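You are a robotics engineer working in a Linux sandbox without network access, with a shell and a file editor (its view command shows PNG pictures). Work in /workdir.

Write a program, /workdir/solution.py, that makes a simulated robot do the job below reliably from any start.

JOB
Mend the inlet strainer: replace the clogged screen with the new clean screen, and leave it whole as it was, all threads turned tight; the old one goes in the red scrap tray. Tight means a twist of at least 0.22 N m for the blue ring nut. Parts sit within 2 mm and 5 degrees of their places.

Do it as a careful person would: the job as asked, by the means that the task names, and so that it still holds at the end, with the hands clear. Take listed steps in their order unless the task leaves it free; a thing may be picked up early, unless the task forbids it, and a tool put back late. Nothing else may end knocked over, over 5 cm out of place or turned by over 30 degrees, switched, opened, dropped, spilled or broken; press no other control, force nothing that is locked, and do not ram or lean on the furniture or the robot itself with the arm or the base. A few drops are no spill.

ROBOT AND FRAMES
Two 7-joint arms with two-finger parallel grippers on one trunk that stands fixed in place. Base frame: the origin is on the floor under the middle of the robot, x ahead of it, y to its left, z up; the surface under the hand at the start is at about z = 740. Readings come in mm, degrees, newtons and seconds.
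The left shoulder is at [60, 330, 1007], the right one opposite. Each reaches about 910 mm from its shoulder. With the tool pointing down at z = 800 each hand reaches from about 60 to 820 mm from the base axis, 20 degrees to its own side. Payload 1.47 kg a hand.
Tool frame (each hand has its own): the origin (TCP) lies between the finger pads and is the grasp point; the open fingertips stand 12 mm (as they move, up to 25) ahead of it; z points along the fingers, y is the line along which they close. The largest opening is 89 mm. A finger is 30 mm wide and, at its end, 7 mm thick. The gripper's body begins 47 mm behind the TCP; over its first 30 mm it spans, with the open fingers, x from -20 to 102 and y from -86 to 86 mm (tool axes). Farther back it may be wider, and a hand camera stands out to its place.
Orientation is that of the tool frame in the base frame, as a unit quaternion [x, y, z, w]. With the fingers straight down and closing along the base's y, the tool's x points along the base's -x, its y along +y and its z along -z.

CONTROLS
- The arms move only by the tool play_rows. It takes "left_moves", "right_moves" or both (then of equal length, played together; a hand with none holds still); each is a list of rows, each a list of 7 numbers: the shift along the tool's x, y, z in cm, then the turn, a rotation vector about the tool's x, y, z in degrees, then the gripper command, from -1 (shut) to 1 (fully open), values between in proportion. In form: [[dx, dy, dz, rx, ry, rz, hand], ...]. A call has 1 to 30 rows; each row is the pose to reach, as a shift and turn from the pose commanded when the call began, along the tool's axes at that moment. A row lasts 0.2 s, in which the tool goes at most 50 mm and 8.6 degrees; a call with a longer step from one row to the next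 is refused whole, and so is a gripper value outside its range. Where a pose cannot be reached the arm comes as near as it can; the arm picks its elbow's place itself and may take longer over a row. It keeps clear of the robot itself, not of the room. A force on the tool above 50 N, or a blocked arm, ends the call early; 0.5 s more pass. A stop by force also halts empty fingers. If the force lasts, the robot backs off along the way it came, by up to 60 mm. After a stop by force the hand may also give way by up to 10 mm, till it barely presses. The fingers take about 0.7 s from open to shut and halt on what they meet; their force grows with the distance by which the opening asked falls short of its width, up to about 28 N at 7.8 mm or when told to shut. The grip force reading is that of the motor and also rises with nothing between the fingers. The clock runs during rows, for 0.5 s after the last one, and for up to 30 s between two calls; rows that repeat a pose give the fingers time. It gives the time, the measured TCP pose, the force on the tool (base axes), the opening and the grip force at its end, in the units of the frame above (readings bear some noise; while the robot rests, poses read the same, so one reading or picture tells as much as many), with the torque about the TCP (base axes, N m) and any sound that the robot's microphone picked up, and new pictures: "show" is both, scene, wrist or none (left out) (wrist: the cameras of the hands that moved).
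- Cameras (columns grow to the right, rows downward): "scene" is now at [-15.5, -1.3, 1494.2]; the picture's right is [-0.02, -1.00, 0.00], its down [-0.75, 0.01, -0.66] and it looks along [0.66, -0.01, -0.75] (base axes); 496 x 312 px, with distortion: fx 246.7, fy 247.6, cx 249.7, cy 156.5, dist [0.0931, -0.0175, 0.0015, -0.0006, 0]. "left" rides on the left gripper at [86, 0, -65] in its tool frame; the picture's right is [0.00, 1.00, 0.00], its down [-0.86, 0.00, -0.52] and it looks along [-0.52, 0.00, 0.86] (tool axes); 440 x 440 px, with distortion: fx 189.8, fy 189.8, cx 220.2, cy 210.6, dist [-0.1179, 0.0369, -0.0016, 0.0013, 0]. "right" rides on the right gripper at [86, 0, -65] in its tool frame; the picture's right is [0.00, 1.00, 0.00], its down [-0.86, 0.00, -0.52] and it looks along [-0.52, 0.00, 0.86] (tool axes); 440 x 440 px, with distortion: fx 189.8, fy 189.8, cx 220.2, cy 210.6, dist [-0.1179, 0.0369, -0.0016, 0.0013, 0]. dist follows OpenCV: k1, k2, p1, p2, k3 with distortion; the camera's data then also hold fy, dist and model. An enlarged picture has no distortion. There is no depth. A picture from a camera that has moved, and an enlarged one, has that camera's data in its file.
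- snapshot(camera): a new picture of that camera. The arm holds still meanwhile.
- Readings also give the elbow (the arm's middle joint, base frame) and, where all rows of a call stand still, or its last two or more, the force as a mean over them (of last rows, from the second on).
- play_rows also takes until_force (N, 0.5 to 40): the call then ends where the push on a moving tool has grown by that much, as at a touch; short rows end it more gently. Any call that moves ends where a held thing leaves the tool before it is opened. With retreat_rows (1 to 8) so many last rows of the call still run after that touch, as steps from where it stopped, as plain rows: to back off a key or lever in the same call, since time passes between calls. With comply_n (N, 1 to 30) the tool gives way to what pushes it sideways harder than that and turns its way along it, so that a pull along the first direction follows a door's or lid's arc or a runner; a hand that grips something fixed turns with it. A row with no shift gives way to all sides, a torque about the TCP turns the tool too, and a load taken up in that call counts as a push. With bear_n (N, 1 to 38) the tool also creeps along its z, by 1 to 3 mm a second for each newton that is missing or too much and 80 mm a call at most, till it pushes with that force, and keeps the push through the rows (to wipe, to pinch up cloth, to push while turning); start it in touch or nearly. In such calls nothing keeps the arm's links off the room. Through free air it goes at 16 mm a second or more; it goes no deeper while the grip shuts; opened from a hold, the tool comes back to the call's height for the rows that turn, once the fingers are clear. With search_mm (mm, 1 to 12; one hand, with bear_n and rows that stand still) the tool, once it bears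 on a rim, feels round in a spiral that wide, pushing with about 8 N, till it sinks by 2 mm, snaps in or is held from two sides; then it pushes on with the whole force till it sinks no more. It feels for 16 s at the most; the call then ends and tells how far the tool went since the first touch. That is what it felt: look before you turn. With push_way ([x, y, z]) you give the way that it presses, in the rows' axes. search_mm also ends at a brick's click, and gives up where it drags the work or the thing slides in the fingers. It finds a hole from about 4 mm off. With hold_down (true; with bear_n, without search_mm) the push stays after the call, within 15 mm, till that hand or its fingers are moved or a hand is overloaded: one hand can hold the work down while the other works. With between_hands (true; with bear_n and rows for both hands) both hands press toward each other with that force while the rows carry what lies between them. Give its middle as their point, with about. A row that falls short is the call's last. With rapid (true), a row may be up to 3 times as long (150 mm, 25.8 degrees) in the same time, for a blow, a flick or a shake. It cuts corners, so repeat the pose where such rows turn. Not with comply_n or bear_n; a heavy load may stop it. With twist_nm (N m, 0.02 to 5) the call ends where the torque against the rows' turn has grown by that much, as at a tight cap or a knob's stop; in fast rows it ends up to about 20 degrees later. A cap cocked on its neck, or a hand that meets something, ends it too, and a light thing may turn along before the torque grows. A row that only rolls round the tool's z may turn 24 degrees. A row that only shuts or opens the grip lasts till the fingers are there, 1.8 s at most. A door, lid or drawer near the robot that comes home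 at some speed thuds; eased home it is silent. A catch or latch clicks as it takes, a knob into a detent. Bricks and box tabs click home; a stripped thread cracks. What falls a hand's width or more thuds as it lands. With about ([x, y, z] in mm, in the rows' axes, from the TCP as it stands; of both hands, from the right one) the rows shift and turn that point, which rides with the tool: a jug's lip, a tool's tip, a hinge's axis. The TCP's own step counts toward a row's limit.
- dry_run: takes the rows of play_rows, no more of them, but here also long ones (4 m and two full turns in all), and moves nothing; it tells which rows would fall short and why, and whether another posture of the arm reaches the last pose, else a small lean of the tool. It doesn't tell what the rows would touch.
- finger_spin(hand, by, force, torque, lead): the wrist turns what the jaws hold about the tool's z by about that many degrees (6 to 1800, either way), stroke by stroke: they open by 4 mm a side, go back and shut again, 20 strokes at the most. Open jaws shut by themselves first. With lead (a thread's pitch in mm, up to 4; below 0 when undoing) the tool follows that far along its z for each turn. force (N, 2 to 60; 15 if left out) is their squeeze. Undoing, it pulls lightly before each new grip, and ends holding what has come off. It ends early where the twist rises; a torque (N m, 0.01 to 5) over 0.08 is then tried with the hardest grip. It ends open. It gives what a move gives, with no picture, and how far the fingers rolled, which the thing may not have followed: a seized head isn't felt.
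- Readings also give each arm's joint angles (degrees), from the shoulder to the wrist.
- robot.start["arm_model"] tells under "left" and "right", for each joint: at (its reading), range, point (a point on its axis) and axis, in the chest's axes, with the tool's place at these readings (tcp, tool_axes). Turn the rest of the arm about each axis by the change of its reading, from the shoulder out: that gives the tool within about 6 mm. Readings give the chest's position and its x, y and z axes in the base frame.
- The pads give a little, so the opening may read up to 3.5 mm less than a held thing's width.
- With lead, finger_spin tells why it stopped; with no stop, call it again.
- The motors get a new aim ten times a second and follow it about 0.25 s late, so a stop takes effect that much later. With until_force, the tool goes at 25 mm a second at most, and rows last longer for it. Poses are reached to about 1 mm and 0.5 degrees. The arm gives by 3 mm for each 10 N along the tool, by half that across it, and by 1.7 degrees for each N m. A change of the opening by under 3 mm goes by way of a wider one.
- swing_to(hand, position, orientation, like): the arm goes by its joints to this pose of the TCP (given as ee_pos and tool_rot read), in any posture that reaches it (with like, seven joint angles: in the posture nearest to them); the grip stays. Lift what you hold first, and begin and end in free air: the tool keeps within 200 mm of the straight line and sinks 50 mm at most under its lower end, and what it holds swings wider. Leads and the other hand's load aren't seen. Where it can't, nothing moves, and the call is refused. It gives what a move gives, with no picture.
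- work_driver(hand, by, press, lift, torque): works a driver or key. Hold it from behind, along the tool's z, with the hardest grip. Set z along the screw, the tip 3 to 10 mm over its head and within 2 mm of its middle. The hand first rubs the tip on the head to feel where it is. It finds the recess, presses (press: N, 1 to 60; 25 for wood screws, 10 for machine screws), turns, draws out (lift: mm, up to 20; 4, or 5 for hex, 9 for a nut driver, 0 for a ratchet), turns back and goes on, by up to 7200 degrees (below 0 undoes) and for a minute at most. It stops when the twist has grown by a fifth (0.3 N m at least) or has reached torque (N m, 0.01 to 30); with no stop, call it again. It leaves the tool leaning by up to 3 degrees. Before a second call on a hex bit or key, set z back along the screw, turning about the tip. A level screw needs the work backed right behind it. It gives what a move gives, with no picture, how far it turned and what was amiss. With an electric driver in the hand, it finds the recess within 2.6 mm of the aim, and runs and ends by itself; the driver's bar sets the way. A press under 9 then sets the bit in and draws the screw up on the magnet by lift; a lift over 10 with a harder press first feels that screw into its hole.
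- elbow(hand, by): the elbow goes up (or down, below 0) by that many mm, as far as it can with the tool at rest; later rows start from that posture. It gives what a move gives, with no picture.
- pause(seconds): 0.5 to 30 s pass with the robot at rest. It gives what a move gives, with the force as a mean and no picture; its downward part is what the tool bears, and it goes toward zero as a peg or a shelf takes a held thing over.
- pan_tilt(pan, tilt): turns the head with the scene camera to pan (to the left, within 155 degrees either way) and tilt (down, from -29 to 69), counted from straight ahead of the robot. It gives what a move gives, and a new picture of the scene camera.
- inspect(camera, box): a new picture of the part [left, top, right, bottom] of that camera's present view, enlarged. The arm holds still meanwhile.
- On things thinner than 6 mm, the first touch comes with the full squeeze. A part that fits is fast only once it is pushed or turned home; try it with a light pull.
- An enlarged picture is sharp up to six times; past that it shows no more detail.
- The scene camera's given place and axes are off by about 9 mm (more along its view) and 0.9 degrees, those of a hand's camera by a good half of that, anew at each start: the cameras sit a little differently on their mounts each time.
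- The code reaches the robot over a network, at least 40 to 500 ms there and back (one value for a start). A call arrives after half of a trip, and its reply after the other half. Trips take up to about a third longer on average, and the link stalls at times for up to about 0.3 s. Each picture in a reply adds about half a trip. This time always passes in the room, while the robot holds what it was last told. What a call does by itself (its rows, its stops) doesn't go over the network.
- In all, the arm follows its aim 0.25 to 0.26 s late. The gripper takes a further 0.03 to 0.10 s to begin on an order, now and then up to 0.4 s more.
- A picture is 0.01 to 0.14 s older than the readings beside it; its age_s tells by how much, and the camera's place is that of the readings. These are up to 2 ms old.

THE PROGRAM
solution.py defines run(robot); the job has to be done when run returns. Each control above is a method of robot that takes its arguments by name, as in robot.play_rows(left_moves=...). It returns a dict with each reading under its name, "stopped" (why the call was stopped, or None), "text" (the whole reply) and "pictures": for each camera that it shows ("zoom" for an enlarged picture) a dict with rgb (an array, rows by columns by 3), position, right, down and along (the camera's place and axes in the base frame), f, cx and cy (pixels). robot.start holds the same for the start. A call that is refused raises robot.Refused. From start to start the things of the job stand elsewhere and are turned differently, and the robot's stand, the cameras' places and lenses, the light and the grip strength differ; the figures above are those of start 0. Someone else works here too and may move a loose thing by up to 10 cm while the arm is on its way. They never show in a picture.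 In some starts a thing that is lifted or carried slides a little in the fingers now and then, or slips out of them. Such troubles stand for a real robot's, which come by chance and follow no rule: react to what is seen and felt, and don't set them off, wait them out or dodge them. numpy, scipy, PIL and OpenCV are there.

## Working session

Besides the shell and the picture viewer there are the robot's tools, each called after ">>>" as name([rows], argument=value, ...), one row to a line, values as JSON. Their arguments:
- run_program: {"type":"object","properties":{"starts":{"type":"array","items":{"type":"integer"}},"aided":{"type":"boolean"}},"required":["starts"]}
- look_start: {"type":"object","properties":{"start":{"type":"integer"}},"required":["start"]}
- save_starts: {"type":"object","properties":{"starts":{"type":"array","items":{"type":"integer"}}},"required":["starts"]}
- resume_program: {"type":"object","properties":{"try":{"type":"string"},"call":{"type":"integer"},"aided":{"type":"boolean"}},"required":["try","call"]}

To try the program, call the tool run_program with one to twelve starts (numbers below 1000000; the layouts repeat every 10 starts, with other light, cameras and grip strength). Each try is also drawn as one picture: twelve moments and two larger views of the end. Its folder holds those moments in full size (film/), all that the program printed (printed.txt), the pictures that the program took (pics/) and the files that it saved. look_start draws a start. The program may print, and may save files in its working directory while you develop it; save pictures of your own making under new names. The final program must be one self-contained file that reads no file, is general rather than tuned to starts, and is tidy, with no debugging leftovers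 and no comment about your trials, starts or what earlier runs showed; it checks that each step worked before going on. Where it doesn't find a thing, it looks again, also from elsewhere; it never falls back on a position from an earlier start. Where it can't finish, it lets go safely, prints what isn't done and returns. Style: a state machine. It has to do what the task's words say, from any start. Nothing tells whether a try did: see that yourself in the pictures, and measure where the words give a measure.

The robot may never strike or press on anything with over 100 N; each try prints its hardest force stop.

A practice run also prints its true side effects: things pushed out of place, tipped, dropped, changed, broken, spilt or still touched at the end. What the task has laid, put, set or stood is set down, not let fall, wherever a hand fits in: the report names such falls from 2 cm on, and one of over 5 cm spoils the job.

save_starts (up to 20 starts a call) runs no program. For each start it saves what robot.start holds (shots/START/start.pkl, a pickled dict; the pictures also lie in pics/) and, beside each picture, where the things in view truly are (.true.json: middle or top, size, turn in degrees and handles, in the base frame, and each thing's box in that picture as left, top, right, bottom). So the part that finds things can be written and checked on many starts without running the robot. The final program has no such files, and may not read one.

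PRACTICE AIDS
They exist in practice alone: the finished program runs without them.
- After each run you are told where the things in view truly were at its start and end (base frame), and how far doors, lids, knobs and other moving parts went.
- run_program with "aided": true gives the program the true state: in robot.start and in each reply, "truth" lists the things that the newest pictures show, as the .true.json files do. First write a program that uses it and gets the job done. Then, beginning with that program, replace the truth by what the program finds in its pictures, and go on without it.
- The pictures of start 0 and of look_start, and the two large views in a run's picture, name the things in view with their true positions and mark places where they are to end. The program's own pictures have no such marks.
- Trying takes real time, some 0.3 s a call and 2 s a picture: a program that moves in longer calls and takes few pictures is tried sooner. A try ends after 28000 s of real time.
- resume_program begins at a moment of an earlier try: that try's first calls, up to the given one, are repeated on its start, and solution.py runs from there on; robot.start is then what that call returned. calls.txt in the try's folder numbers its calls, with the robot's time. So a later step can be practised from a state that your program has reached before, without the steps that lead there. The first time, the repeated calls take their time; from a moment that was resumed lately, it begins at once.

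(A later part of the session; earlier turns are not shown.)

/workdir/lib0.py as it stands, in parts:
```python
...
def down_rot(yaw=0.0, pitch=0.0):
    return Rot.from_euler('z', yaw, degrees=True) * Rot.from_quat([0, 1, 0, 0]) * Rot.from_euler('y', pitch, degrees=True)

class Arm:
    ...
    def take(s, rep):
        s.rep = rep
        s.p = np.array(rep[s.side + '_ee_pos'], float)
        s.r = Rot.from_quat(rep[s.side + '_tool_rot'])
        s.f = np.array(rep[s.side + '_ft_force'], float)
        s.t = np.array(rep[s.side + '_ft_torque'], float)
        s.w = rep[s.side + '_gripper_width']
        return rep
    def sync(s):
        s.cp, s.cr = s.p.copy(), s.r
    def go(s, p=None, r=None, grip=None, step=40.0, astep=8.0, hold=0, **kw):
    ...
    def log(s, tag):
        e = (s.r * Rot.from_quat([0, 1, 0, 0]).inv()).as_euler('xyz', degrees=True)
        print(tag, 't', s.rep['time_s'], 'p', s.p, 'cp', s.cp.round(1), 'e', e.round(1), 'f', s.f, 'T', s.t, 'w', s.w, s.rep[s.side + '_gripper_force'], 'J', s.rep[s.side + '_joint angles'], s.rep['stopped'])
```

>>> run_program(starts=[0], aided=true)

```text
start 0: the program ran to its end; ended at 13 s after 13 calls; force stops 0; side effects: none; picture: runs/002_start0/film.png
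truly, at the start (base frame, mm): clean screen middle [563.0, 168.0, 765.0], turned -14.0 degrees; clear strainer dome middle [650.0, 160.0, 815.0], turned -90.0 degrees; blue ring nut middle [650.0, 160.0, 787.0], turned -90.0 degrees; clogged screen middle [650.0, 160.0, 811.0], turned -90.0 degrees; red scrap tray top [724.0, -39.0, 744.0], turned -103.0 degrees; red scrap tray middle [724.0, -39.0, 757.0], turned -103.0 degrees
truly, at the end (base frame, mm): clean screen middle [563.0, 168.0, 765.0], turned -14.0 degrees; clear strainer dome middle [650.0, 160.0, 815.0], turned -90.0 degrees; blue ring nut middle [650.0, 160.0, 787.0], turned -90.0 degrees; clogged screen middle [650.0, 160.0, 811.0], turned -90.0 degrees; red scrap tray top [724.0, -39.0, 744.0], turned -103.0 degrees; red scrap tray middle [724.0, -39.0, 757.0], turned -103.0 degrees
.0, 'tilt': 0, 'foot_top_z': [740.0, 790.0]}, {'name': 'clear strainer dome', 'centre': [650.0, 160.0, 815.0], 'size': [45.0, 45.0, 58.0], 'yaw': -90.0, 'tilt': 0, 'foot_top_z': [786.0, 844.0]}, {'name': 'blue ring nut', 'centre': [650.0, 160.0, 787.0], 'size': [58.0, 58.0, 18.0], 'yaw': -90.0, 'tilt': 0, 'foot_top_z': [778.0, 796.0]}, {'name': 'clogged screen', 'centre': [650.0, 160.0, 811.0], 'size': [27.0, 27.0, 50.0], 'yaw': -90.0, 'tilt': 0, 'foot_top_z': [786.0, 836.0]}, {'name': 'red scrap tray', 'top': [724.0, -39.0, 744.0], 'size': [99.0, 124.0], 'yaw': -103.0}, {'name': 'red scrap tray', 'centre': [724.0, -39.0, 757.0], 'size': [105.0, 130.0, 35.0], 'yaw': -103.0, 'tilt': 0, 'foot_top_z': [740.0, 775.0]}, {'name': 'strainer leaflet', 'centre': [938.0, 74.0, 873.0], 'size': [420.0, 193.0, 265.0], 'yaw': -93.0, 'tilt': 0, 'foot_top_z': [740.0, 1005.0]}]
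{'position': array([490. ,  60.6, 954.2]), 'right': array([2.2e-03, 1.0e+00, 9.0e-04]), 'down': array([ 0.4059, -0.0017,  0.9139]), 'along': array([ 0.9139, -0.0016, -0.4059]), 'f': 391.4, 'cx': 221.2, 'cy': 243.5, 'age_s': 0.092, 'rgb': (440, 440, 3)}
go t 8.1 p [649.4 160.  899. ] cp [650. 160. 900.] e [-0.3  0.2 -0.2] f [-0.7 -0.7  0.5] T [-0.01  0.01 -0.04] w 88.8 0.1 J [149.4, -61.2, -101.1, 81.3, -59.4, 84.5, -133.9] None
taken
go t 10.3 p [540.1 159.8 881.1] cp [540. 160. 880.] e [  0.  -20.5  -0.2] f [-0.3  0.1 -1. ] T [ 0.01 -0.02  0.  ] w 88.8 0.1 J [120.6, -51.1, -88.6, 128.1, -77.8, 60.1, -108.3] None
go t 11.7 p [480.2 157.8 799.8] cp [480. 160. 800.] e [  0.1 -40.    0.1] f [-0.4  0.3  0.9] T [-0.03 -0.03 -0.07] w 88.8 0.1 J [120.9, -46.4, -97.7, 148.5, -119.8, 54.3, -68.7] None
[{'name': 'clean screen', 'centre': [563.0, 168.0, 765.0], 'size': [27.0, 27.0, 50.0], 'yaw': -14.0, 'tilt': 0, 'foot_top_z': [740.0, 790.0]}, {'name': 'clear strainer dome', 'centre': [650.0, 160.0, 815.0], 'size': [45.0, 45.0, 58.0], 'yaw': -90.0, 'tilt': 0, 'foot_top_z': [786.0, 844.0]}, {'name': 'blue ring nut', 'centre': [650.0, 160.0, 787.0], 'size': [58.0, 58.0, 18.0], 'yaw': -90.0, 'tilt': 0, 'foot_top_z': [778.0, 796.0]}, {'name': 'clogged screen', 'centre': [650.0, 160.0, 811.0], 'size': [27.0, 27.0, 50.0], 'yaw': -90.0, 'tilt': 0, 'foot_top_z': [786.0, 836.0]}, {'name': 'red scrap tray', 'top': [724.0, -39.0, 744.0], 'size': [99.0, 124.0], 'yaw': -103.0}, {'name': 'red scrap tray', 'centre': [724.0, -39.0, 757.0], 'size': [105.0, 130.0, 35.0], 'yaw': -103.0, 'tilt': 0, 'foot_top_z': [740.0, 775.0]}]
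```

```bash
cd /workdir; ls -R runs/002_start0; cut -c1-400 runs/002_start0/printed.txt; cat runs/002_start0/calls.txt | cut -c1-300
```

```text
runs/002_start0:
calls.txt
film
film.png
pics
printed.txt
solution.py

runs/002_start0/film:
00_0s.png
01_0s.png
02_5s.png
03_5s.png
04_5s.png
05_5s.png
06_10s.png
07_10s.png
08_10s.png
09_10s.png
10_13s.png
11_13s.png

runs/002_start0/pics:
000_left.json
000_left.png
000_right.json
000_right.png
000_scene.json
000_scene.png
002_zoom.json
002_zoom.png
003_zoom.json
003_zoom.png
006_left.json
006_left.png
007_zoom.json
007_zoom.png
009_left.json
009_left.png
010_zoom.json
010_zoom.png
014_left.json
014_left.png
015_zoom.json
015_zoom.png
[{'name': 'clean screen', 'centre': [563.0, 168.0, 765.0], 'size': [27.0, 27.0, 50.0], 'yaw': -14.0, 'tilt': 0, 'foot_top_z': [740.0, 790.0]}, {'name': 'clear strainer dome', 'centre': [650.0, 160.0, 815.0], 'size': [45.0, 45.0, 58.0], 'yaw': -90.0, 'tilt': 0, 'foot_top_z': [786.0, 844.0]}, {'name': 'blue ring nut', 'centre': [650.0, 160.0, 787.0], 'size': [58.0, 58.0, 18.0], 'yaw': -90.0, 'tilt':
go t 1.8 p [ 387.2 -229.8 1043.9] cp [ 387.2 -229.8 1043.9] e [-0.1 -0.2  0. ] f [0.6 0.6 0. ] T [-0.01  0.02 -0.01] w 88.3 0.0 J [26.9, -27.2, -7.9, 129.8, -3.8, 77.0, -159.3] stopped in row 6 (right hand): the arm was blocked; the commanded pose is now the measured one
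3.55 times; it has an f, cx and cy of its own
{'position': array([-1.5300e+01, -1.0000e+00,  1.4942e+03]), 'right': array([-1.500e-02, -9.999e-01,  2.000e-04]), 'down': array([-0.7519,  0.0111, -0.6591]), 'along': array([ 0.6591, -0.0101, -0.752 ]), 'f': 875.0, 'cx': 316.6, 'cy': 404.4, 'age_s': 0.116, 'rgb': (312, 496, 3)}
go t 5.2 p [598.3  59.4 950.3] cp [600.  60. 950.] e [  0.  -34.6   0. ] f [ 0.3 -0.2  0. ] T [0.   0.   0.01] w 88.8 0.1 J [141.0, -45.7, -93.7, 113.7, -85.4, 61.1, -98.7] None
[{'name': 'clean screen', 'centre': [563.0, 168.0, 765.0], 'size': [27.0, 27.0, 50.0], 'yaw': -14.0, 'tilt': 0, 'foot_top_z': [740.0, 790.0]}, {'name': 'clear strainer dome', 'centre': [650.0, 160.0, 815.0], 'size': [45.0, 45.0, 58.0], 'yaw': -90.0, 'tilt': 0, 'foot_top_z': [786.0, 844.0]}, {'name': 'blue ring nut', 'centre': [650.0, 160.0, 787.0], 'size': [58.0, 58.0, 18.0], 'yaw': -90.0, 'tilt':
{'position': array([490. ,  60.6, 954.2]), 'right': array([2.2e-03, 1.0e+00, 9.0e-04]), 'down': array([ 0.4059, -0.0017,  0.9139]), 'along': array([ 0.9139, -0.0016, -0.4059]), 'f': 391.4, 'cx': 221.2, 'cy': 243.5, 'age_s': 0.092, 'rgb': (440, 440, 3)}
go t 8.1 p [649.4 160.  899. ] cp [650. 160. 900.] e [-0.3  0.2 -0.2] f [-0.7 -0.7  0.5] T [-0.01  0.01 -0.04] w 88.8 0.1 J [149.4, -61.2, -101.1, 81.3, -59.4, 84.5, -133.9] None
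taken
go t 10.3 p [540.1 159.8 881.1] cp [540. 160. 880.] e [  0.  -20.5  -0.2] f [-0.3  0.1 -1. ] T [ 0.01 -0.02  0.  ] w 88.8 0.1 J [120.6, -51.1, -88.6, 128.1, -77.8, 60.1, -108.3] None
go t 11.7 p [480.2 157.8 799.8] cp [480. 160. 800.] e [  0.1 -40.    0.1] f [-0.4  0.3  0.9] T [-0.03 -0.03 -0.07] w 88.8 0.1 J [120.9, -46.4, -97.7, 148.5, -119.8, 54.3, -68.7] None
[{'name': 'clean screen', 'centre': [563.0, 168.0, 765.0], 'size': [27.0, 27.0, 50.0], 'yaw': -14.0, 'tilt': 0, 'foot_top_z': [740.0, 790.0]}, {'name': 'clear strainer dome', 'centre': [650.0, 160.0, 815.0], 'size': [45.0, 45.0, 58.0], 'yaw': -90.0, 'tilt': 0, 'foot_top_z': [786.0, 844.0]}, {'name': 'blue ring nut', 'centre': [650.0, 160.0, 787.0], 'size': [58.0, 58.0, 18.0], 'yaw': -90.0, 'tilt':
1 1.8 s play_rows
2 2.0 s inspect
3 2.5 s inspect
4 5.2 s play_rows
5 5.5 s snapshot
6 5.9 s inspect
7 8.1 s play_rows
8 8.3 s snapshot
9 8.7 s inspect
10 10.3 s play_rows
11 11.7 s play_rows
12 11.9 s snapshot
13 12.4 s inspect
```

```bash
cd /workdir; cat > mont.py <<'E'
import sys,cv2,numpy as np
def mont(files,out='v/m.png',cols=3,scale=1.0):
    ims=[]
    for f in files:
        im=cv2.imread(f) if isinstance(f,str) else f
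        im=cv2.resize(im,None,fx=scale,fy=scale,interpolation=cv2.INTER_CUBIC if scale>1 else cv2.INTER_AREA)
        if isinstance(f,str): cv2.putText(im,f.split('/')[-1][:-4],(3,12),0,0.45,(0,255,255),1)
        ims.append(im)
    h=max(i.shape[0] for i in ims); w=max(i.shape[1] for i in ims)
    rows=-(-len(ims)//cols); M=np.zeros((rows*h,cols*w,3),np.uint8)
    for k,i in enumerate(ims): M[k//cols*h:k//cols*h+i.shape[0],k%cols*w:k%cols*w+i.shape[1]]=i
    cv2.imwrite(out,M)
if __name__=='__main__':
    mont(sys.argv[3:],cols=int(sys.argv[1]),scale=float(sys.argv[2]))
E
python3 mont.py 3 1.1 runs/002_start0/pics/{002_zoom,003_zoom,006_left,007_zoom,009_left,010_zoom,014_left,015_zoom}.png runs/002_start0/film/02*
```

```text
(no output)
```

View /workdir/v/m.png

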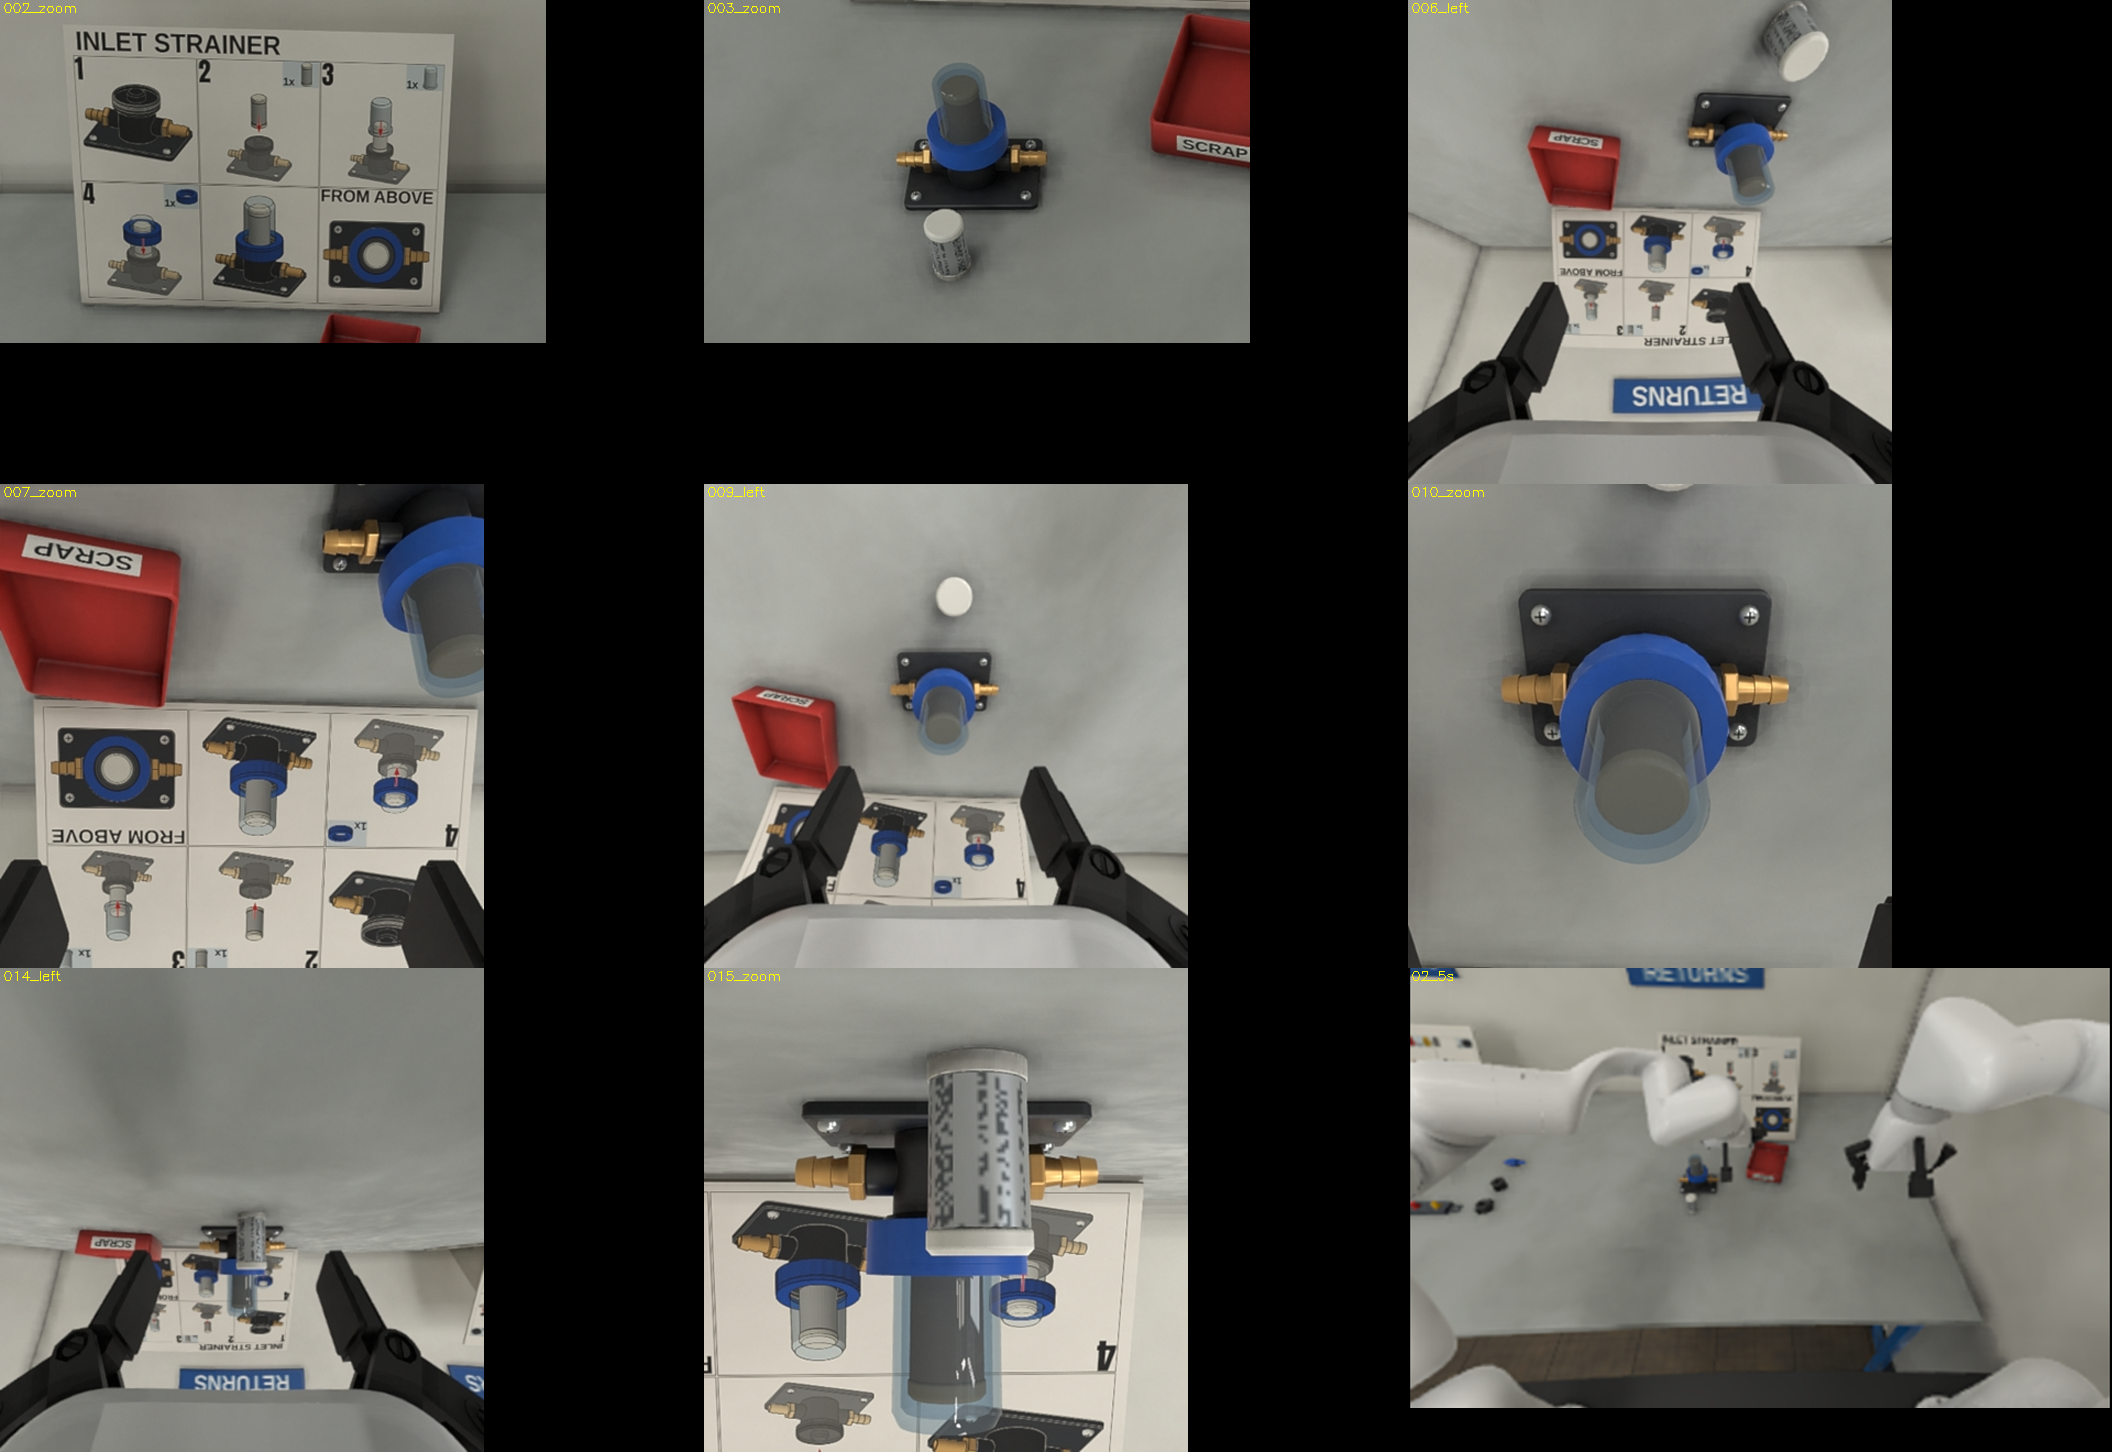

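```bash
cd /workdir; python3 - <<'E'
import pickle,json,numpy as np,cv2
for i in range(20):
    s=pickle.load(open(f'shots/{i}/start.pkl','rb'))
    p=s['pictures']
    print(i,s['left_joint angles'],s['right_joint angles'],s['right_elbow'],p['scene']['f'],p['left']['f'],p['left']['cx'],p['left']['cy'],p['left']['dist'][:2],p['left']['model'])
from mont import mont
mont([f'shots/{i}/pics/000_left.png' for i in range(12)],cols=4,scale=0.85)
E
```

```text
0 [92.5, -61.5, -52.4, 118.1, -46.0, 104.4, -133.7] [32.1, -4.7, -1.4, 109.9, -0.3, 74.7, -149.2] [82.8, -315.9, 1303.4] 246.7 189.8 220.2 210.6 [-0.1179  0.0369] radial
1 [37.3, -21.0, -14.7, 116.9, -5.2, 83.5, -155.9] [57.5, -24.2, -19.6, 115.7, -7.9, 87.3, -140.2] [35.0, -403.3, 1295.5] 184.7 189.8 220.2 210.6 [-0.1179  0.0369] radial
2 [76.3, -39.5, -44.0, 125.0, -26.3, 86.1, -138.5] [29.2, -0.7, 4.0, 108.9, 0.0, 71.7, -146.9] [100.0, -304.0, 1299.5] 241.2 189.8 220.2 210.6 [-0.1179  0.0369] radial
3 [82.1, -35.5, -47.8, 122.0, -25.6, 84.2, -137.0] [82.0, -19.3, -49.3, 118.1, -15.0, 75.3, -141.7] [87.6, -398.5, 1291.8] 196.2 189.8 220.2 210.6 [-0.1179  0.0369] radial
4 [84.1, -46.9, -42.7, 116.3, -30.3, 100.2, -134.0] [30.3, -5.1, 0.0, 108.8, 0.0, 76.3, -149.7] [81.5, -316.6, 1303.1] 237.5 189.8 220.2 210.6 [-0.1179  0.0369] radial
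5 [58.4, -29.8, -21.1, 116.8, -10.3, 91.3, -140.3] [44.0, -14.6, -6.3, 105.9, -1.6, 88.7, -142.1] [45.7, -347.8, 1302.1] 185.0 189.8 220.2 210.6 [-0.1179  0.0369] radial
6 [89.2, -26.0, -54.0, 118.5, -21.2, 78.3, -137.3] [83.2, -19.9, -49.6, 115.9, -15.4, 77.7, -141.3] [91.3, -402.1, 1293.1] 233.6 189.8 220.2 210.6 [-0.1179  0.0369] radial
7 [60.9, -29.3, -22.7, 117.5, -10.9, 89.8, -139.2] [57.6, -25.5, -20.0, 116.3, -8.5, 87.8, -140.2] [30.9, -408.6, 1290.8] 187.2 189.8 220.2 210.6 [-0.1179  0.0369] radial
8 [82.2, -31.6, -59.2, 119.8, -27.3, 79.0, -147.2] [48.3, -16.2, -10.2, 115.6, -2.9, 80.3, -141.1] [45.2, -361.7, 1303.2] 194.5 189.8 220.2 210.6 [-0.1179  0.0369] radial
9 [42.0, -27.0, -20.7, 123.9, -9.3, 81.7, -155.2] [44.9, -14.7, -6.8, 110.7, -1.8, 83.9, -141.5] [46.8, -350.0, 1304.0] 230.6 189.8 220.2 210.6 [-0.1179  0.0369] radial
10 [60.0, -44.0, -33.0, 124.8, -22.3, 93.9, -146.7] [32.5, -4.1, -1.4, 108.1, -0.2, 75.9, -148.7] [87.7, -313.6, 1301.7] 176.6 189.8 220.2 210.6 [-0.1179  0.0369] radial
11 [36.3, -16.8, -12.7, 125.1, -3.8, 71.3, -154.6] [84.1, -26.1, -49.6, 117.6, -19.9, 80.6, -139.1] [86.7, -431.8, 1285.1] 216.0 189.8 220.2 210.6 [-0.1179  0.0369] radial
12 [64.1, -45.0, -35.3, 124.9, -24.1, 94.0, -144.2] [37.5, -7.9, 3.6, 109.3, 0.5, 78.5, -139.1] [66.8, -318.1, 1306.1] 210.9 189.8 220.2 210.6 [-0.1179  0.0369] radial
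13 [77.7, -41.2, -44.0, 123.8, -27.3, 88.6, -137.5] [40.1, -12.6, -1.8, 107.7, -0.4, 84.9, -141.5] [51.9, -338.9, 1303.9] 182.4 189.8 220.2 210.6 [-0.1179  0.0369] radial
14 [82.8, -39.6, -47.8, 123.5, -28.3, 86.1, -135.4] [44.2, -8.1, -14.9, 115.3, -2.2, 72.5, -150.0] [76.8, -333.8, 1305.1] 245.8 189.8 220.2 210.6 [-0.1179  0.0369] radial
15 [97.8, -50.0, -50.2, 116.7, -36.6, 98.6, -126.2] [51.8, -17.0, -13.5, 107.5, -3.9, 89.1, -141.1] [46.0, -368.5, 1301.9] 222.3 189.8 220.2 210.6 [-0.1179  0.0369] radial
16 [38.4, -18.2, -14.4, 116.6, -4.5, 81.1, -154.6] [61.3, -19.9, -34.1, 124.2, -11.5, 72.8, -147.7] [57.2, -393.5, 1297.8] 234.5 189.8 220.2 210.6 [-0.1179  0.0369] radial
17 [74.4, -21.0, -61.6, 114.6, -19.0, 76.5, -160.9] [62.7, -25.1, -23.3, 113.4, -9.7, 89.9, -138.6] [40.0, -411.5, 1290.3] 183.2 189.8 220.2 210.6 [-0.1179  0.0369] radial
18 [83.6, -40.8, -43.7, 113.4, -27.1, 97.6, -136.2] [45.0, -15.1, -7.0, 116.1, -1.9, 78.9, -141.4] [46.5, -351.9, 1303.5] 216.4 189.8 220.2 210.6 [-0.1179  0.0369] radial
19 [48.6, -26.4, -35.6, 124.9, -15.3, 77.5, -160.7] [37.9, -7.3, 3.5, 108.2, 0.5, 79.1, -138.7] [70.8, -317.3, 1304.3] 176.9 189.8 220.2 210.6 [-0.1179  0.0369] radial
```

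View /workdir/v/m.png

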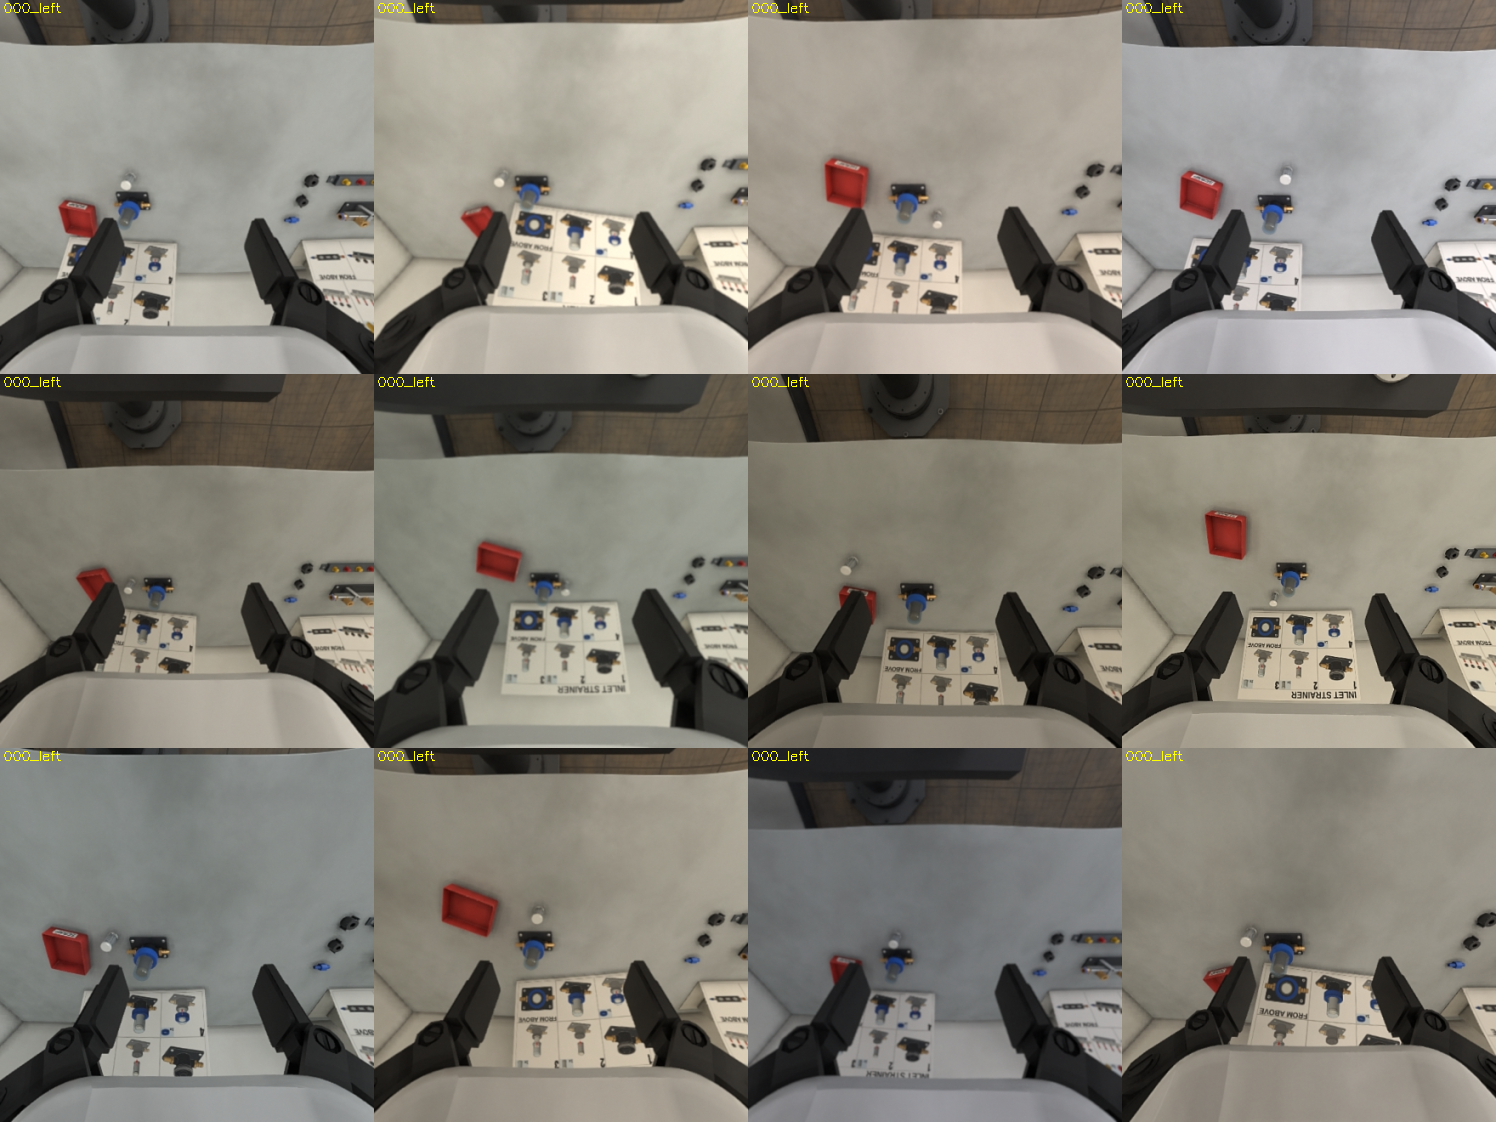

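```bash
cd /workdir; cat > kin.py <<'E'
import numpy as np
from scipy.spatial.transform import Rotation as Rot
from scipy.optimize import least_squares
def fk(m,q,chest=np.array([0,0,1007.])):
    R=np.eye(3);t=np.zeros(3);pts=[]
    for a,p,ax,qi in zip(m['at'],m['point'],m['axis'],q):
        p=np.array(p);pts.append(R@p+t+chest)
        Ri=Rot.from_rotvec(np.array(ax)/np.linalg.norm(ax)*(qi-a),degrees=True).as_matrix()
        t=R@(p-Ri@p)+t;R=R@Ri
    return R@np.array(m['tcp'])+t+chest,R@np.array(m['tool_axes']).T,np.array(pts)
def ik(m,p,R,like,w=0.002):
    lo,hi=np.array(m['range']).T
    def res(q):
        a,b,_=fk(m,q)
        return np.r_[a-p,Rot.from_matrix(b@R.T).as_rotvec(degrees=True)*3,(q-like)*w]
    r=least_squares(res,np.clip(like,lo+1,hi-1),bounds=(lo,hi))
    return r.x,np.linalg.norm(r.fun[:6])
E
python3 - <<'E'
import pickle,json,numpy as np
from kin import *
from lib0 import down_rot
np.set_printoptions(precision=1,suppress=True,linewidth=150)
for i in range(20):
    s=pickle.load(open(f'shots/{i}/start.pkl','rb'))
    o=[]
    for h in ['left','right']:
        p=s['pictures'][h]; r=Rot.from_quat(s[h+'_tool_rot'])
        M=r.inv()*Rot.from_matrix(np.c_[p['right'],p['down'],p['along']])*Rot.from_euler('z',-90,degrees=True)
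        o+=[r.inv().apply(p['position']-s[h+'_ee_pos']),M.as_euler('xyz',degrees=True)]
    print(i,*o)
s=pickle.load(open(f'shots/0/start.pkl','rb'))
L=s['arm_model']['left'];R=s['arm_model']['right']
print(fk(R,[26.9, -27.2, -7.9, 129.8, -3.8, 77.0, -159.3]))
print(fk(L,[0]*7)); print(fk(R,[0]*7))
for p in [(700,110,800),(700,110,900),(700,110,1000),(710,42,780),(760,-83,780),(724,-39,780),(697,-61,780),(461,-74,780),(480,200,760)]:
    az=np.degrees(np.arctan2(p[1]-330,p[0]-60))
    for t in (0,15,30):
        print(p,t,*ik(L,np.array(p),down_rot(az,-t).as_matrix(),np.array([30,20,0,90,0,70,-150.])))
E
```

```text
0 [ 87.    0.5 -65.4] [  0.  -31.1   0. ] [ 85.9   0.5 -64.4] [ -0. -31.   0.]
1 [ 85.6  -0.2 -65.2] [  0.  -31.1   0. ] [ 86.5  -0.9 -64.7] [  0.  -31.1   0. ]
2 [ 86.8   0.4 -65. ] [  0.1 -31.1   0. ] [ 86.    0.2 -64.3] [  0.1 -31.    0. ]
3 [ 86.   -0.6 -65.5] [ -0.  -31.2   0.1] [ 86.9  -0.3 -64.6] [ -0.  -31.2   0.1]
4 [ 85.7   0.8 -65.4] [  0.  -31.1   0.1] [ 86.1  -0.4 -64.5] [  0.1 -31.1   0. ]
5 [ 85.4  -0.6 -65.2] [ -0.  -31.2   0. ] [ 86.2  -0.4 -64.2] [ -0.  -31.2  -0. ]
6 [ 85.9   0.6 -65.7] [  0.  -31.1  -0.1] [ 85.9  -0.1 -64.2] [  0.1 -31.2  -0. ]
7 [ 85.3  -0.1 -65.4] [ -0.  -31.2   0. ] [ 86.3  -0.4 -64.7] [ -0.  -31.1   0.1]
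8 [ 85.9   1.1 -65.2] [  0.  -31.1  -0. ] [ 85.7  -0.3 -64.4] [  0.  -31.1  -0. ]
9 [ 85.5  -0.1 -65. ] [ -0.  -31.1   0.1] [ 86.1  -0.4 -64.4] [ -0.  -31.1   0.1]
10 [ 85.3   0.2 -65.3] [ -0.1 -31.1   0.1] [ 86.3  -0.7 -64.4] [ -0.1 -31.    0.1]
11 [ 87.2  -0.1 -65.3] [ -0.  -31.2  -0. ] [ 86.3   0.5 -64.6] [  0.  -31.2  -0.1]
12 [ 85.4   0.  -65.4] [ -0.  -31.2   0. ] [ 86.2  -0.7 -64.8] [ -0.  -31.3   0. ]
13 [ 87.4  -0.4 -65.4] [ -0.2 -31.1   0.1] [ 86.5   0.3 -64.4] [ -0.2 -31.2   0. ]
14 [ 86.9  -1.3 -65.3] [  0.1 -31.2   0. ] [ 87.1   0.1 -64.2] [  0.1 -31.2   0.1]
15 [ 85.7  -0.7 -65.5] [  0.  -31.2   0. ] [ 86.6  -0.4 -64.4] [  0.  -31.2   0. ]
16 [ 85.6   0.2 -65.2] [  0.  -31.1   0. ] [ 86.2  -0.3 -64.2] [  0.  -31.1   0. ]
17 [ 86.   -0.6 -65.3] [ -0.  -31.2  -0. ] [ 86.8  -0.1 -64.6] [ -0.  -31.2   0. ]
18 [ 87.4   0.5 -65.4] [  0.  -31.1  -0. ] [ 86.1   0.6 -64.6] [  0.1 -31.1  -0. ]
19 [ 85.7   0.1 -65.1] [ -0.  -31.1   0. ] [ 86.6  -0.3 -64.6] [ -0.  -31.1   0. ]
(array([ 387.4, -230. , 1044.4]), array([[-1., -0.,  0.],
       [-0.,  1., -0.],
       [-0., -0., -1.]]), array([[  60. , -330. , 1007. ],
       [  60. , -330. , 1007. ],
       [ -59.5, -390.6, 1267.6],
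       [ -15. , -376.1, 1291.3],
       [ 315.3, -256.7, 1291. ],
       [ 315.3, -256.7, 1291. ],
       [ 386.8, -229.9, 1194.2]]))
(array([ -41. ,  329.9, 1889.2]), array([[-1.,  0.,  0.],
       [-0., -1., -0.],
       [ 0., -0.,  1.]]), array([[  60. ,  330. , 1007. ],
       [  60. ,  330. , 1007. ],
       [  60. ,  330. , 1300. ],
       [ 112.5,  330. , 1299.9],
       [  35. ,  330. , 1642.4],
       [  35. ,  330. , 1642.4],
       [ -41.1,  330. , 1739.4]]))
(array([ -41.2, -330. , 1889.3]), array([[-1.,  0., -0.],
       [-0., -1.,  0.],
       [-0.,  0.,  1.]]), array([[  60. , -330. , 1007. ],
       [  60. , -330. , 1007. ],
       [  60. , -330. , 1300. ],
       [ 112.4, -330. , 1300. ],
       [  34.9, -330. , 1642.5],
       [  34.9, -330. , 1642.5],
       [ -41.1, -330. , 1739.5]]))
(700, 110, 800) 0 [  11.9   52.8   11.5   66.7  -10.4   61.5 -175. ] 0.0001876089812400353
(700, 110, 800) 15 [  13.1   41.8    7.1   90.5   -8.1   33.1 -175. ] 0.00013039313247619695
(700, 110, 800) 30 [  14.3   38.2    4.   105.3  -11.8    6.7 -170.9] 0.00018295256507937216
(700, 110, 900) 0 [  10.9   47.9   14.7   59.   -11.3   74.4 -175. ] 0.00027743163387584224
(700, 110, 900) 15 [  10.3   33.7   11.1   86.8   -8.5   45.2 -175. ] 0.00016359201845390095
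(700, 110, 900) 30 [  13.    27.1    6.2  104.4   -7.1   18.7 -175. ] 0.00018829305650474272
(700, 110, 1000) 0 [  12.3   54.7   23.    31.1  -18.7   96.2 -175. ] 0.0020282006806559426
(700, 110, 1000) 15 [   7.8   30.    15.6   76.4   -9.3   59.7 -175. ] 0.00021715996675561523
(700, 110, 1000) 30 [   7.6   20.1   12.9   97.8   -7.8   32.7 -175. ] 0.0002772830386456345
(710, 42, 780) 0 [  17.7   66.1   14.5   46.2  -14.2   69.  -175. ] 0.0005048629227571451
(710, 42, 780) 15 [  18.5   50.5    7.3   78.7   -8.9   36.3 -175. ] 0.00010176026404775366
(710, 42, 780) 30 [  19.1   45.9    4.5   95.1  -12.5    9.2 -170.7] 0.00016027547563080688
(760, -83, 780) 0 [  26.4   80.9   21.2   22.9  -22.7   64.  -175. ] 52.07888414865063
(760, -83, 780) 15 [  26.4   82.2   21.2   22.9  -23.3   57.1 -175. ] 17.10892241763897
(760, -83, 780) 30 [  26.8   68.1    7.    53.5  -10.5   28.8 -175. ] 0.0001606948126971065
(724, -39, 780) 0 [  24.3   79.7   24.4   22.9  -25.    73.8 -175. ] 20.37996071230366
(724, -39, 780) 15 [  23.7   63.2   10.1   55.6  -11.7   46.9 -175. ] 0.00021269712001866685
(724, -39, 780) 30 [  24.4   54.5    5.6   79.   -11.2   16.9 -172.7] 0.00012232812756585252
(697, -61, 780) 0 [  26.7   79.5   25.1   22.9  -25.4   76.1 -175. ] 13.307159894556563
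(697, -61, 780) 15 [  26.2   59.4    9.    62.6  -10.6   43.7 -175. ] 0.00013762299019195784
(697, -61, 780) 30 [  26.4   52.2    5.8   83.3  -12.5   14.9 -171.5] 0.00012933650486633154
(461, -74, 780) 0 [  35.2   33.4   11.1  104.1   -8.9   43.4 -174.1] 8.48258842072477e-05
(461, -74, 780) 15 [  33.6   27.7   11.   119.5  -14.    18.6 -169.8] 0.00015949782333085088
(461, -74, 780) 30 [  44.4   27.1   -2.3  130.4  -17.4   -7.9 -164.7] 0.0002653347482068069
(480, 200, 760) 0 [   5.5   17.    11.1  135.2   -6.8   28.2 -175. ] 0.00030542401871356043
(480, 200, 760) 15 [  12.    13.8    3.7  147.8   -7.5    3.5 -174.2] 0.00028196012528275904
(480, 200, 760) 30 [  26.2   18.4  -11.2  156.3   -9.3  -24.7 -171.2] 0.00031284928249826846
```

```bash
cd /workdir; cat >> lib0.py <<'E'

def project(pic, pts):
    d = np.atleast_2d(pts) - pic['position']
    z = d @ pic['along']; x = d @ pic['right'] / z; y = d @ pic['down'] / z
    if 'dist' in pic:
        k1, k2, p1, p2, k3 = pic['dist']; r2 = x * x + y * y; g = 1 + r2 * (k1 + r2 * (k2 + r2 * k3))
        x, y = x * g + 2 * p1 * x * y + p2 * (r2 + 2 * x * x), y * g + p1 * (r2 + 2 * y * y) + 2 * p2 * x * y
    return np.c_[pic['cx'] + pic['f'] * x, pic['cy'] + pic.get('fy', pic['f']) * y]
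REC = []
def zoom(A, target, half=50, tag=''):
    rb = A.robot
    r = rb.snapshot(camera=A.side); pic = r['pictures'][A.side]
    u, v = project(pic, target)[0]
    h = max(37, half * pic['f'] / ((np.array(target) - pic['position']) @ pic['along']))
    u = np.clip(u, h, 440 - h); v = np.clip(v, h, 440 - h)
    z = rb.inspect(camera=A.side, box=[int(u - h), int(v - h), int(u + h), int(v + h)])
    REC.append(dict(tag=tag, wide=pic, zoom=z['pictures']['zoom'], p=A.p, q=A.r.as_quat(), cp=A.cp, cq=A.cr.as_quat(), w=A.w, truth=r.get('truth')))
    pickle.dump(REC, open('rec.pkl', 'wb'))
    tr = {t['name']: t for t in r.get('truth') or []}
    print(tag, [(t['name'], t.get('centre'), t.get('yaw'), t.get('tilt')) for t in tr.values() if 'leaf' not in t['name']])
    return tr
def say(A, rep):
    A.take(rep); A.sync(); A.log('call')
    print('   >>', [l for l in rep['text'].split('\n') if not l.startswith(('left_', 'right_', 'chest', 'head', 'time_s'))])
def G(w): return w / 89 * 2 - 1
E
cat lib0.py > solution.py; cat >> solution.py <<'E'
def run(robot):
    L = Arm(robot, 'left'); R = Arm(robot, 'right')
    T = {t['name']: t for t in robot.start['truth']}
    S = np.array(T['blue ring nut']['centre']); S[2] = 0
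    Z = lambda z: S + [0, 0, z]
    say(R, robot.swing_to(hand='right', position=[520, -280, 1150], orientation=[0, 1, 0, 0], like=[6, 0, 0, 95, 0, 85, -170]))
    L.go(Z(930))
    for yaw, z in [(0, 930), (0, 880), (90, 880), (180, 880), (180, 930), (270, 880)]:
        L.go(Z(z), down_rot(yaw)); zoom(L, Z(796), 55, f'cal{yaw}')
    L.go(Z(880), down_rot(150)); L.go(Z(880), down_rot(90))
    L.go(Z(830)); L.go(Z(802), until_force=4); zoom(L, Z(796), 55, 'at nut')
    L.go(grip=-1); zoom(L, Z(796), 55, 'nut held')
    say(L, robot.finger_spin(hand='left', by=-360, force=40, lead=-2)); zoom(L, Z(796), 55, 'spun')
    say(L, robot.finger_spin(hand='left', by=-1080, force=40, lead=-2)); zoom(L, Z(796), 55, 'spun')
E
```

```text
(no output)
```

>>> run_program(starts=[2], aided=true)

```text
start 2: the program ran to its end; ended at 100 s after 35 calls; force stops 0; side effects: st ring is still touched; picture: runs/003_start2/film.png
truly, at the start (base frame, mm): clean screen middle [681.0, 241.0, 765.0], turned 104.0 degrees; clear strainer dome middle [600.0, 160.0, 815.0], turned -90.0 degrees; blue ring nut middle [600.0, 160.0, 787.0], turned -90.0 degrees; clogged screen middle [600.0, 160.0, 811.0], turned -90.0 degrees; red scrap tray top [557.0, -11.0, 744.0], turned -109.0 degrees; red scrap tray middle [557.0, -11.0, 757.0], turned -109.0 degrees
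truly, at the end (base frame, mm): clean screen middle [681.0, 241.0, 765.0], turned 104.0 degrees; clear strainer dome middle [600.0, 160.0, 815.0], turned -90.0 degrees; blue ring nut middle [600.0, 160.0, 798.0], turned -60.0 degrees; clogged screen middle [600.0, 160.0, 811.0], turned -90.0 degrees; red scrap tray top [557.0, -11.0, 744.0], turned -109.0 degrees; red scrap tray middle [557.0, -11.0, 757.0], turned -109.0 degrees; strainer leaflet middle [887.0, 111.0, 873.0], turned -97.0 degrees
01  1.5e+02] f [-0.1  0.2 -0.2] T [-0.02  0.   -0.06] w 88.8 0.0 J [145.1, -44.9, -111.9, 98.5, -44.9, 68.4, 15.5] None
go t 28.3 p [599.8 160.4 880.7] cp [600. 160. 880.] e [-0.2 -0.  89.8] f [-0.4  0.6  0. ] T [-0.01  0.03 -0.02] w 88.8 0.1 J [141.9, -52.2, -104.2, 97.8, -53.0, 73.8, -40.7] None
go t 29.5 p [602.  159.9 830.9] cp [600. 160. 830.] e [ 0.  -0.2 90. ] f [ 0.6 -0.3 -0.4] T [ 0.01  0.03 -0.01] w 88.8 0.0 J [143.8, -55.8, -108.6, 99.1, -56.9, 69.6, -39.0] None
go t 31.4 p [600.4 160.  800.6] cp [600. 160. 802.] e [ 0.  0. 90.] f [ 0.3 -0.1 -0.1] T [-0.01 -0.01 -0.01] w 88.8 0.0 J [144.5, -58.0, -111.0, 100.3, -59.5, 66.8, -37.7] None
at nut [('clean screen', [681.0, 241.0, 765.0], 104.0, 0), ('clear strainer dome', [600.0, 160.0, 815.0], -90.0, 0), ('blue ring nut', [600.0, 160.0, 787.0], -90.0, 0), ('clogged screen', [600.0, 160.0, 811.0], -90.0, 0), ('red scrap tray', [557.0, -11.0, 757.0], -109.0, 0)]
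go t 34.2 p [600.2 160.2 801.6] cp [600. 160. 802.] e [ 0.2  0.  90. ] f [-1.   0.8 -0.3] T [0.01 0.   0.  ] w 58.2 25.3 J [144.5, -58.0, -111.0, 100.2, -59.3, 67.0, -37.8] None
nut held [('clean screen', [681.0, 241.0, 765.0], 104.0, 0), ('clear strainer dome', [600.0, 160.0, 815.0], -90.0, 0), ('blue ring nut', [600.0, 160.0, 787.0], -90.0, 0), ('clogged screen', [600.0, 160.0, 811.0], -90.0, 0), ('red scrap tray', [557.0, -11.0, 757.0], -109.0, 0)]
call t 66.8 p [600.1 160.  804.7] cp [600.1 160.  804.7] e [  0.   -0.2 -90.6] f [0.4 0.5 0.1] T [-0.03  0.01 -0.04] w 72.6 0.1 J [153.1, -44.3, -126.7, 102.1, -42.4, 56.0, 133.3] None
   >> ['fingers rolled: -360.0', 'strokes: 4']
spun [('clean screen', [681.0, 241.0, 765.0], 104.0, 0), ('clear strainer dome', [600.0, 160.0, 815.0], -90.0, 0), ('blue ring nut', [600.0, 160.0, 790.0], -90.0, 0), ('clogged screen', [600.0, 160.0, 811.0], -90.0, 0), ('red scrap tray', [557.0, -11.0, 757.0], -109.0, 0)]
call t 98.8 p [599.9 159.3 813. ] cp [599.9 159.3 813. ] e [ -0.3  -0.  -60.8] f [ 0.4 -0.5  0.6] T [ 0.   -0.02  0.01] w 58.0 25.9 J [152.5, -44.0, -125.4, 101.7, -42.1, 57.4, 163.1] it has come off its thread and is still held
   >> ['fingers rolled: -390.0', 'strokes: 3', 'stopped: it has come off its thread and is still held']
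spun [('clean screen', [681.0, 241.0, 765.0], 104.0, 0), ('clear strainer dome', [600.0, 160.0, 815.0], -90.0, 0), ('blue ring nut', [600.0, 160.0, 798.0], -60.0, 0), ('clogged screen', [600.0, 160.0, 811.0], -90.0, 0), ('red scrap tray', [557.0, -11.0, 757.0], -109.0, 0)]
```

```bash
cd /workdir; grep -v '^cal[0-9]' runs/003_start2/printed.txt | head -11; python3 mont.py 5 0.8 runs/003_start2/pics/*zoom.png
```

```text
call t 1.4 p [ 519.8 -280.7 1150. ] cp [ 519.8 -280.7 1150. ] e [ 0.2 -0.1 -0. ] f [ 0.1  0.  -0.1] T [-0.01  0.02 -0.02] w 88.6 0.1 J [15.1, -0.8, -8.9, 87.7, 0.0, 93.0, -173.8] None
   >> []
go t 3.8 p [600.  163.5 932. ] cp [600. 160. 930.] e [0.  0.1 0. ] f [0.2 0.5 1.1] T [-0.01  0.03 -0.01] w 88.8 0.0 J [149.0, -33.8, -119.0, 95.5, -31.2, 69.7, -142.8] None
go t 4.9 p [599.8 163.3 932.1] cp [600. 160. 930.] e [0. 0. 0.] f [0.1 0.4 0.8] T [-0.02 -0.01  0.  ] w 88.8 0.1 J [148.9, -33.7, -118.9, 95.7, -31.3, 69.5, -142.7] None
go t 6.9 p [601.6 163.1 879.9] cp [600. 160. 880.] e [0. 0. 0.] f [ 0.9 -0.8  0.2] T [-0.02  0.   -0.02] w 88.8 0.0 J [150.8, -37.3, -122.5, 99.1, -34.8, 63.4, -140.7] None
go t 11.1 p [599.2 158.9 879.8] cp [600. 160. 880.] e [-0.3  0.  90.2] f [-0.5  0.   0.6] T [0.03 0.   0.04] w 88.8 0.0 J [157.1, -31.9, -131.5, 100.4, -27.4, 59.9, -54.4] None
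go t 15.1 p [599.4 158.8 880.7] cp [600. 160. 880.] e [  -0.    -0.2 -179.7] f [ 0.1 -1.2  0.3] T [ 0.   -0.05 -0.03] w 88.8 0.0 J [158.5, -31.4, -133.2, 99.9, -25.9, 60.2, 34.7] None
go t 17.2 p [598.6 161.1 928.2] cp [600. 160. 930.] e [   0.    0. -180.] f [ 0.3 -0.3 -0.3] T [-0.02 -0.02  0.  ] w 88.8 0.2 J [156.0, -28.2, -129.7, 96.9, -23.5, 66.0, 32.8] None
go t 21.2 p [599.8 161.1 879.8] cp [600. 160. 880.] e [  0.3  -0.  -89.9] f [ 0.  -0.6 -0.1] T [ 0.03 -0.01  0.01] w 88.8 0.1 J [159.0, -30.6, -134.3, 100.7, -25.2, 59.1, 123.9] None
go t 25.9 p [599.7 158.9 880.5] cp [600. 160. 880.] e [-1.0e-01  2.0e-01  1.5e+02] f [-0.1  0.2 -0.2] T [-0.02  0.   -0.06] w 88.8 0.0 J [145.1, -44.9, -111.9, 98.5, -44.9, 68.4, 15.5] None
go t 28.3 p [599.8 160.4 880.7] cp [600. 160. 880.] e [-0.2 -0.  89.8] f [-0.4  0.6  0. ] T [-0.01  0.03 -0.02] w 88.8 0.1 J [141.9, -52.2, -104.2, 97.8, -53.0, 73.8, -40.7] None
```

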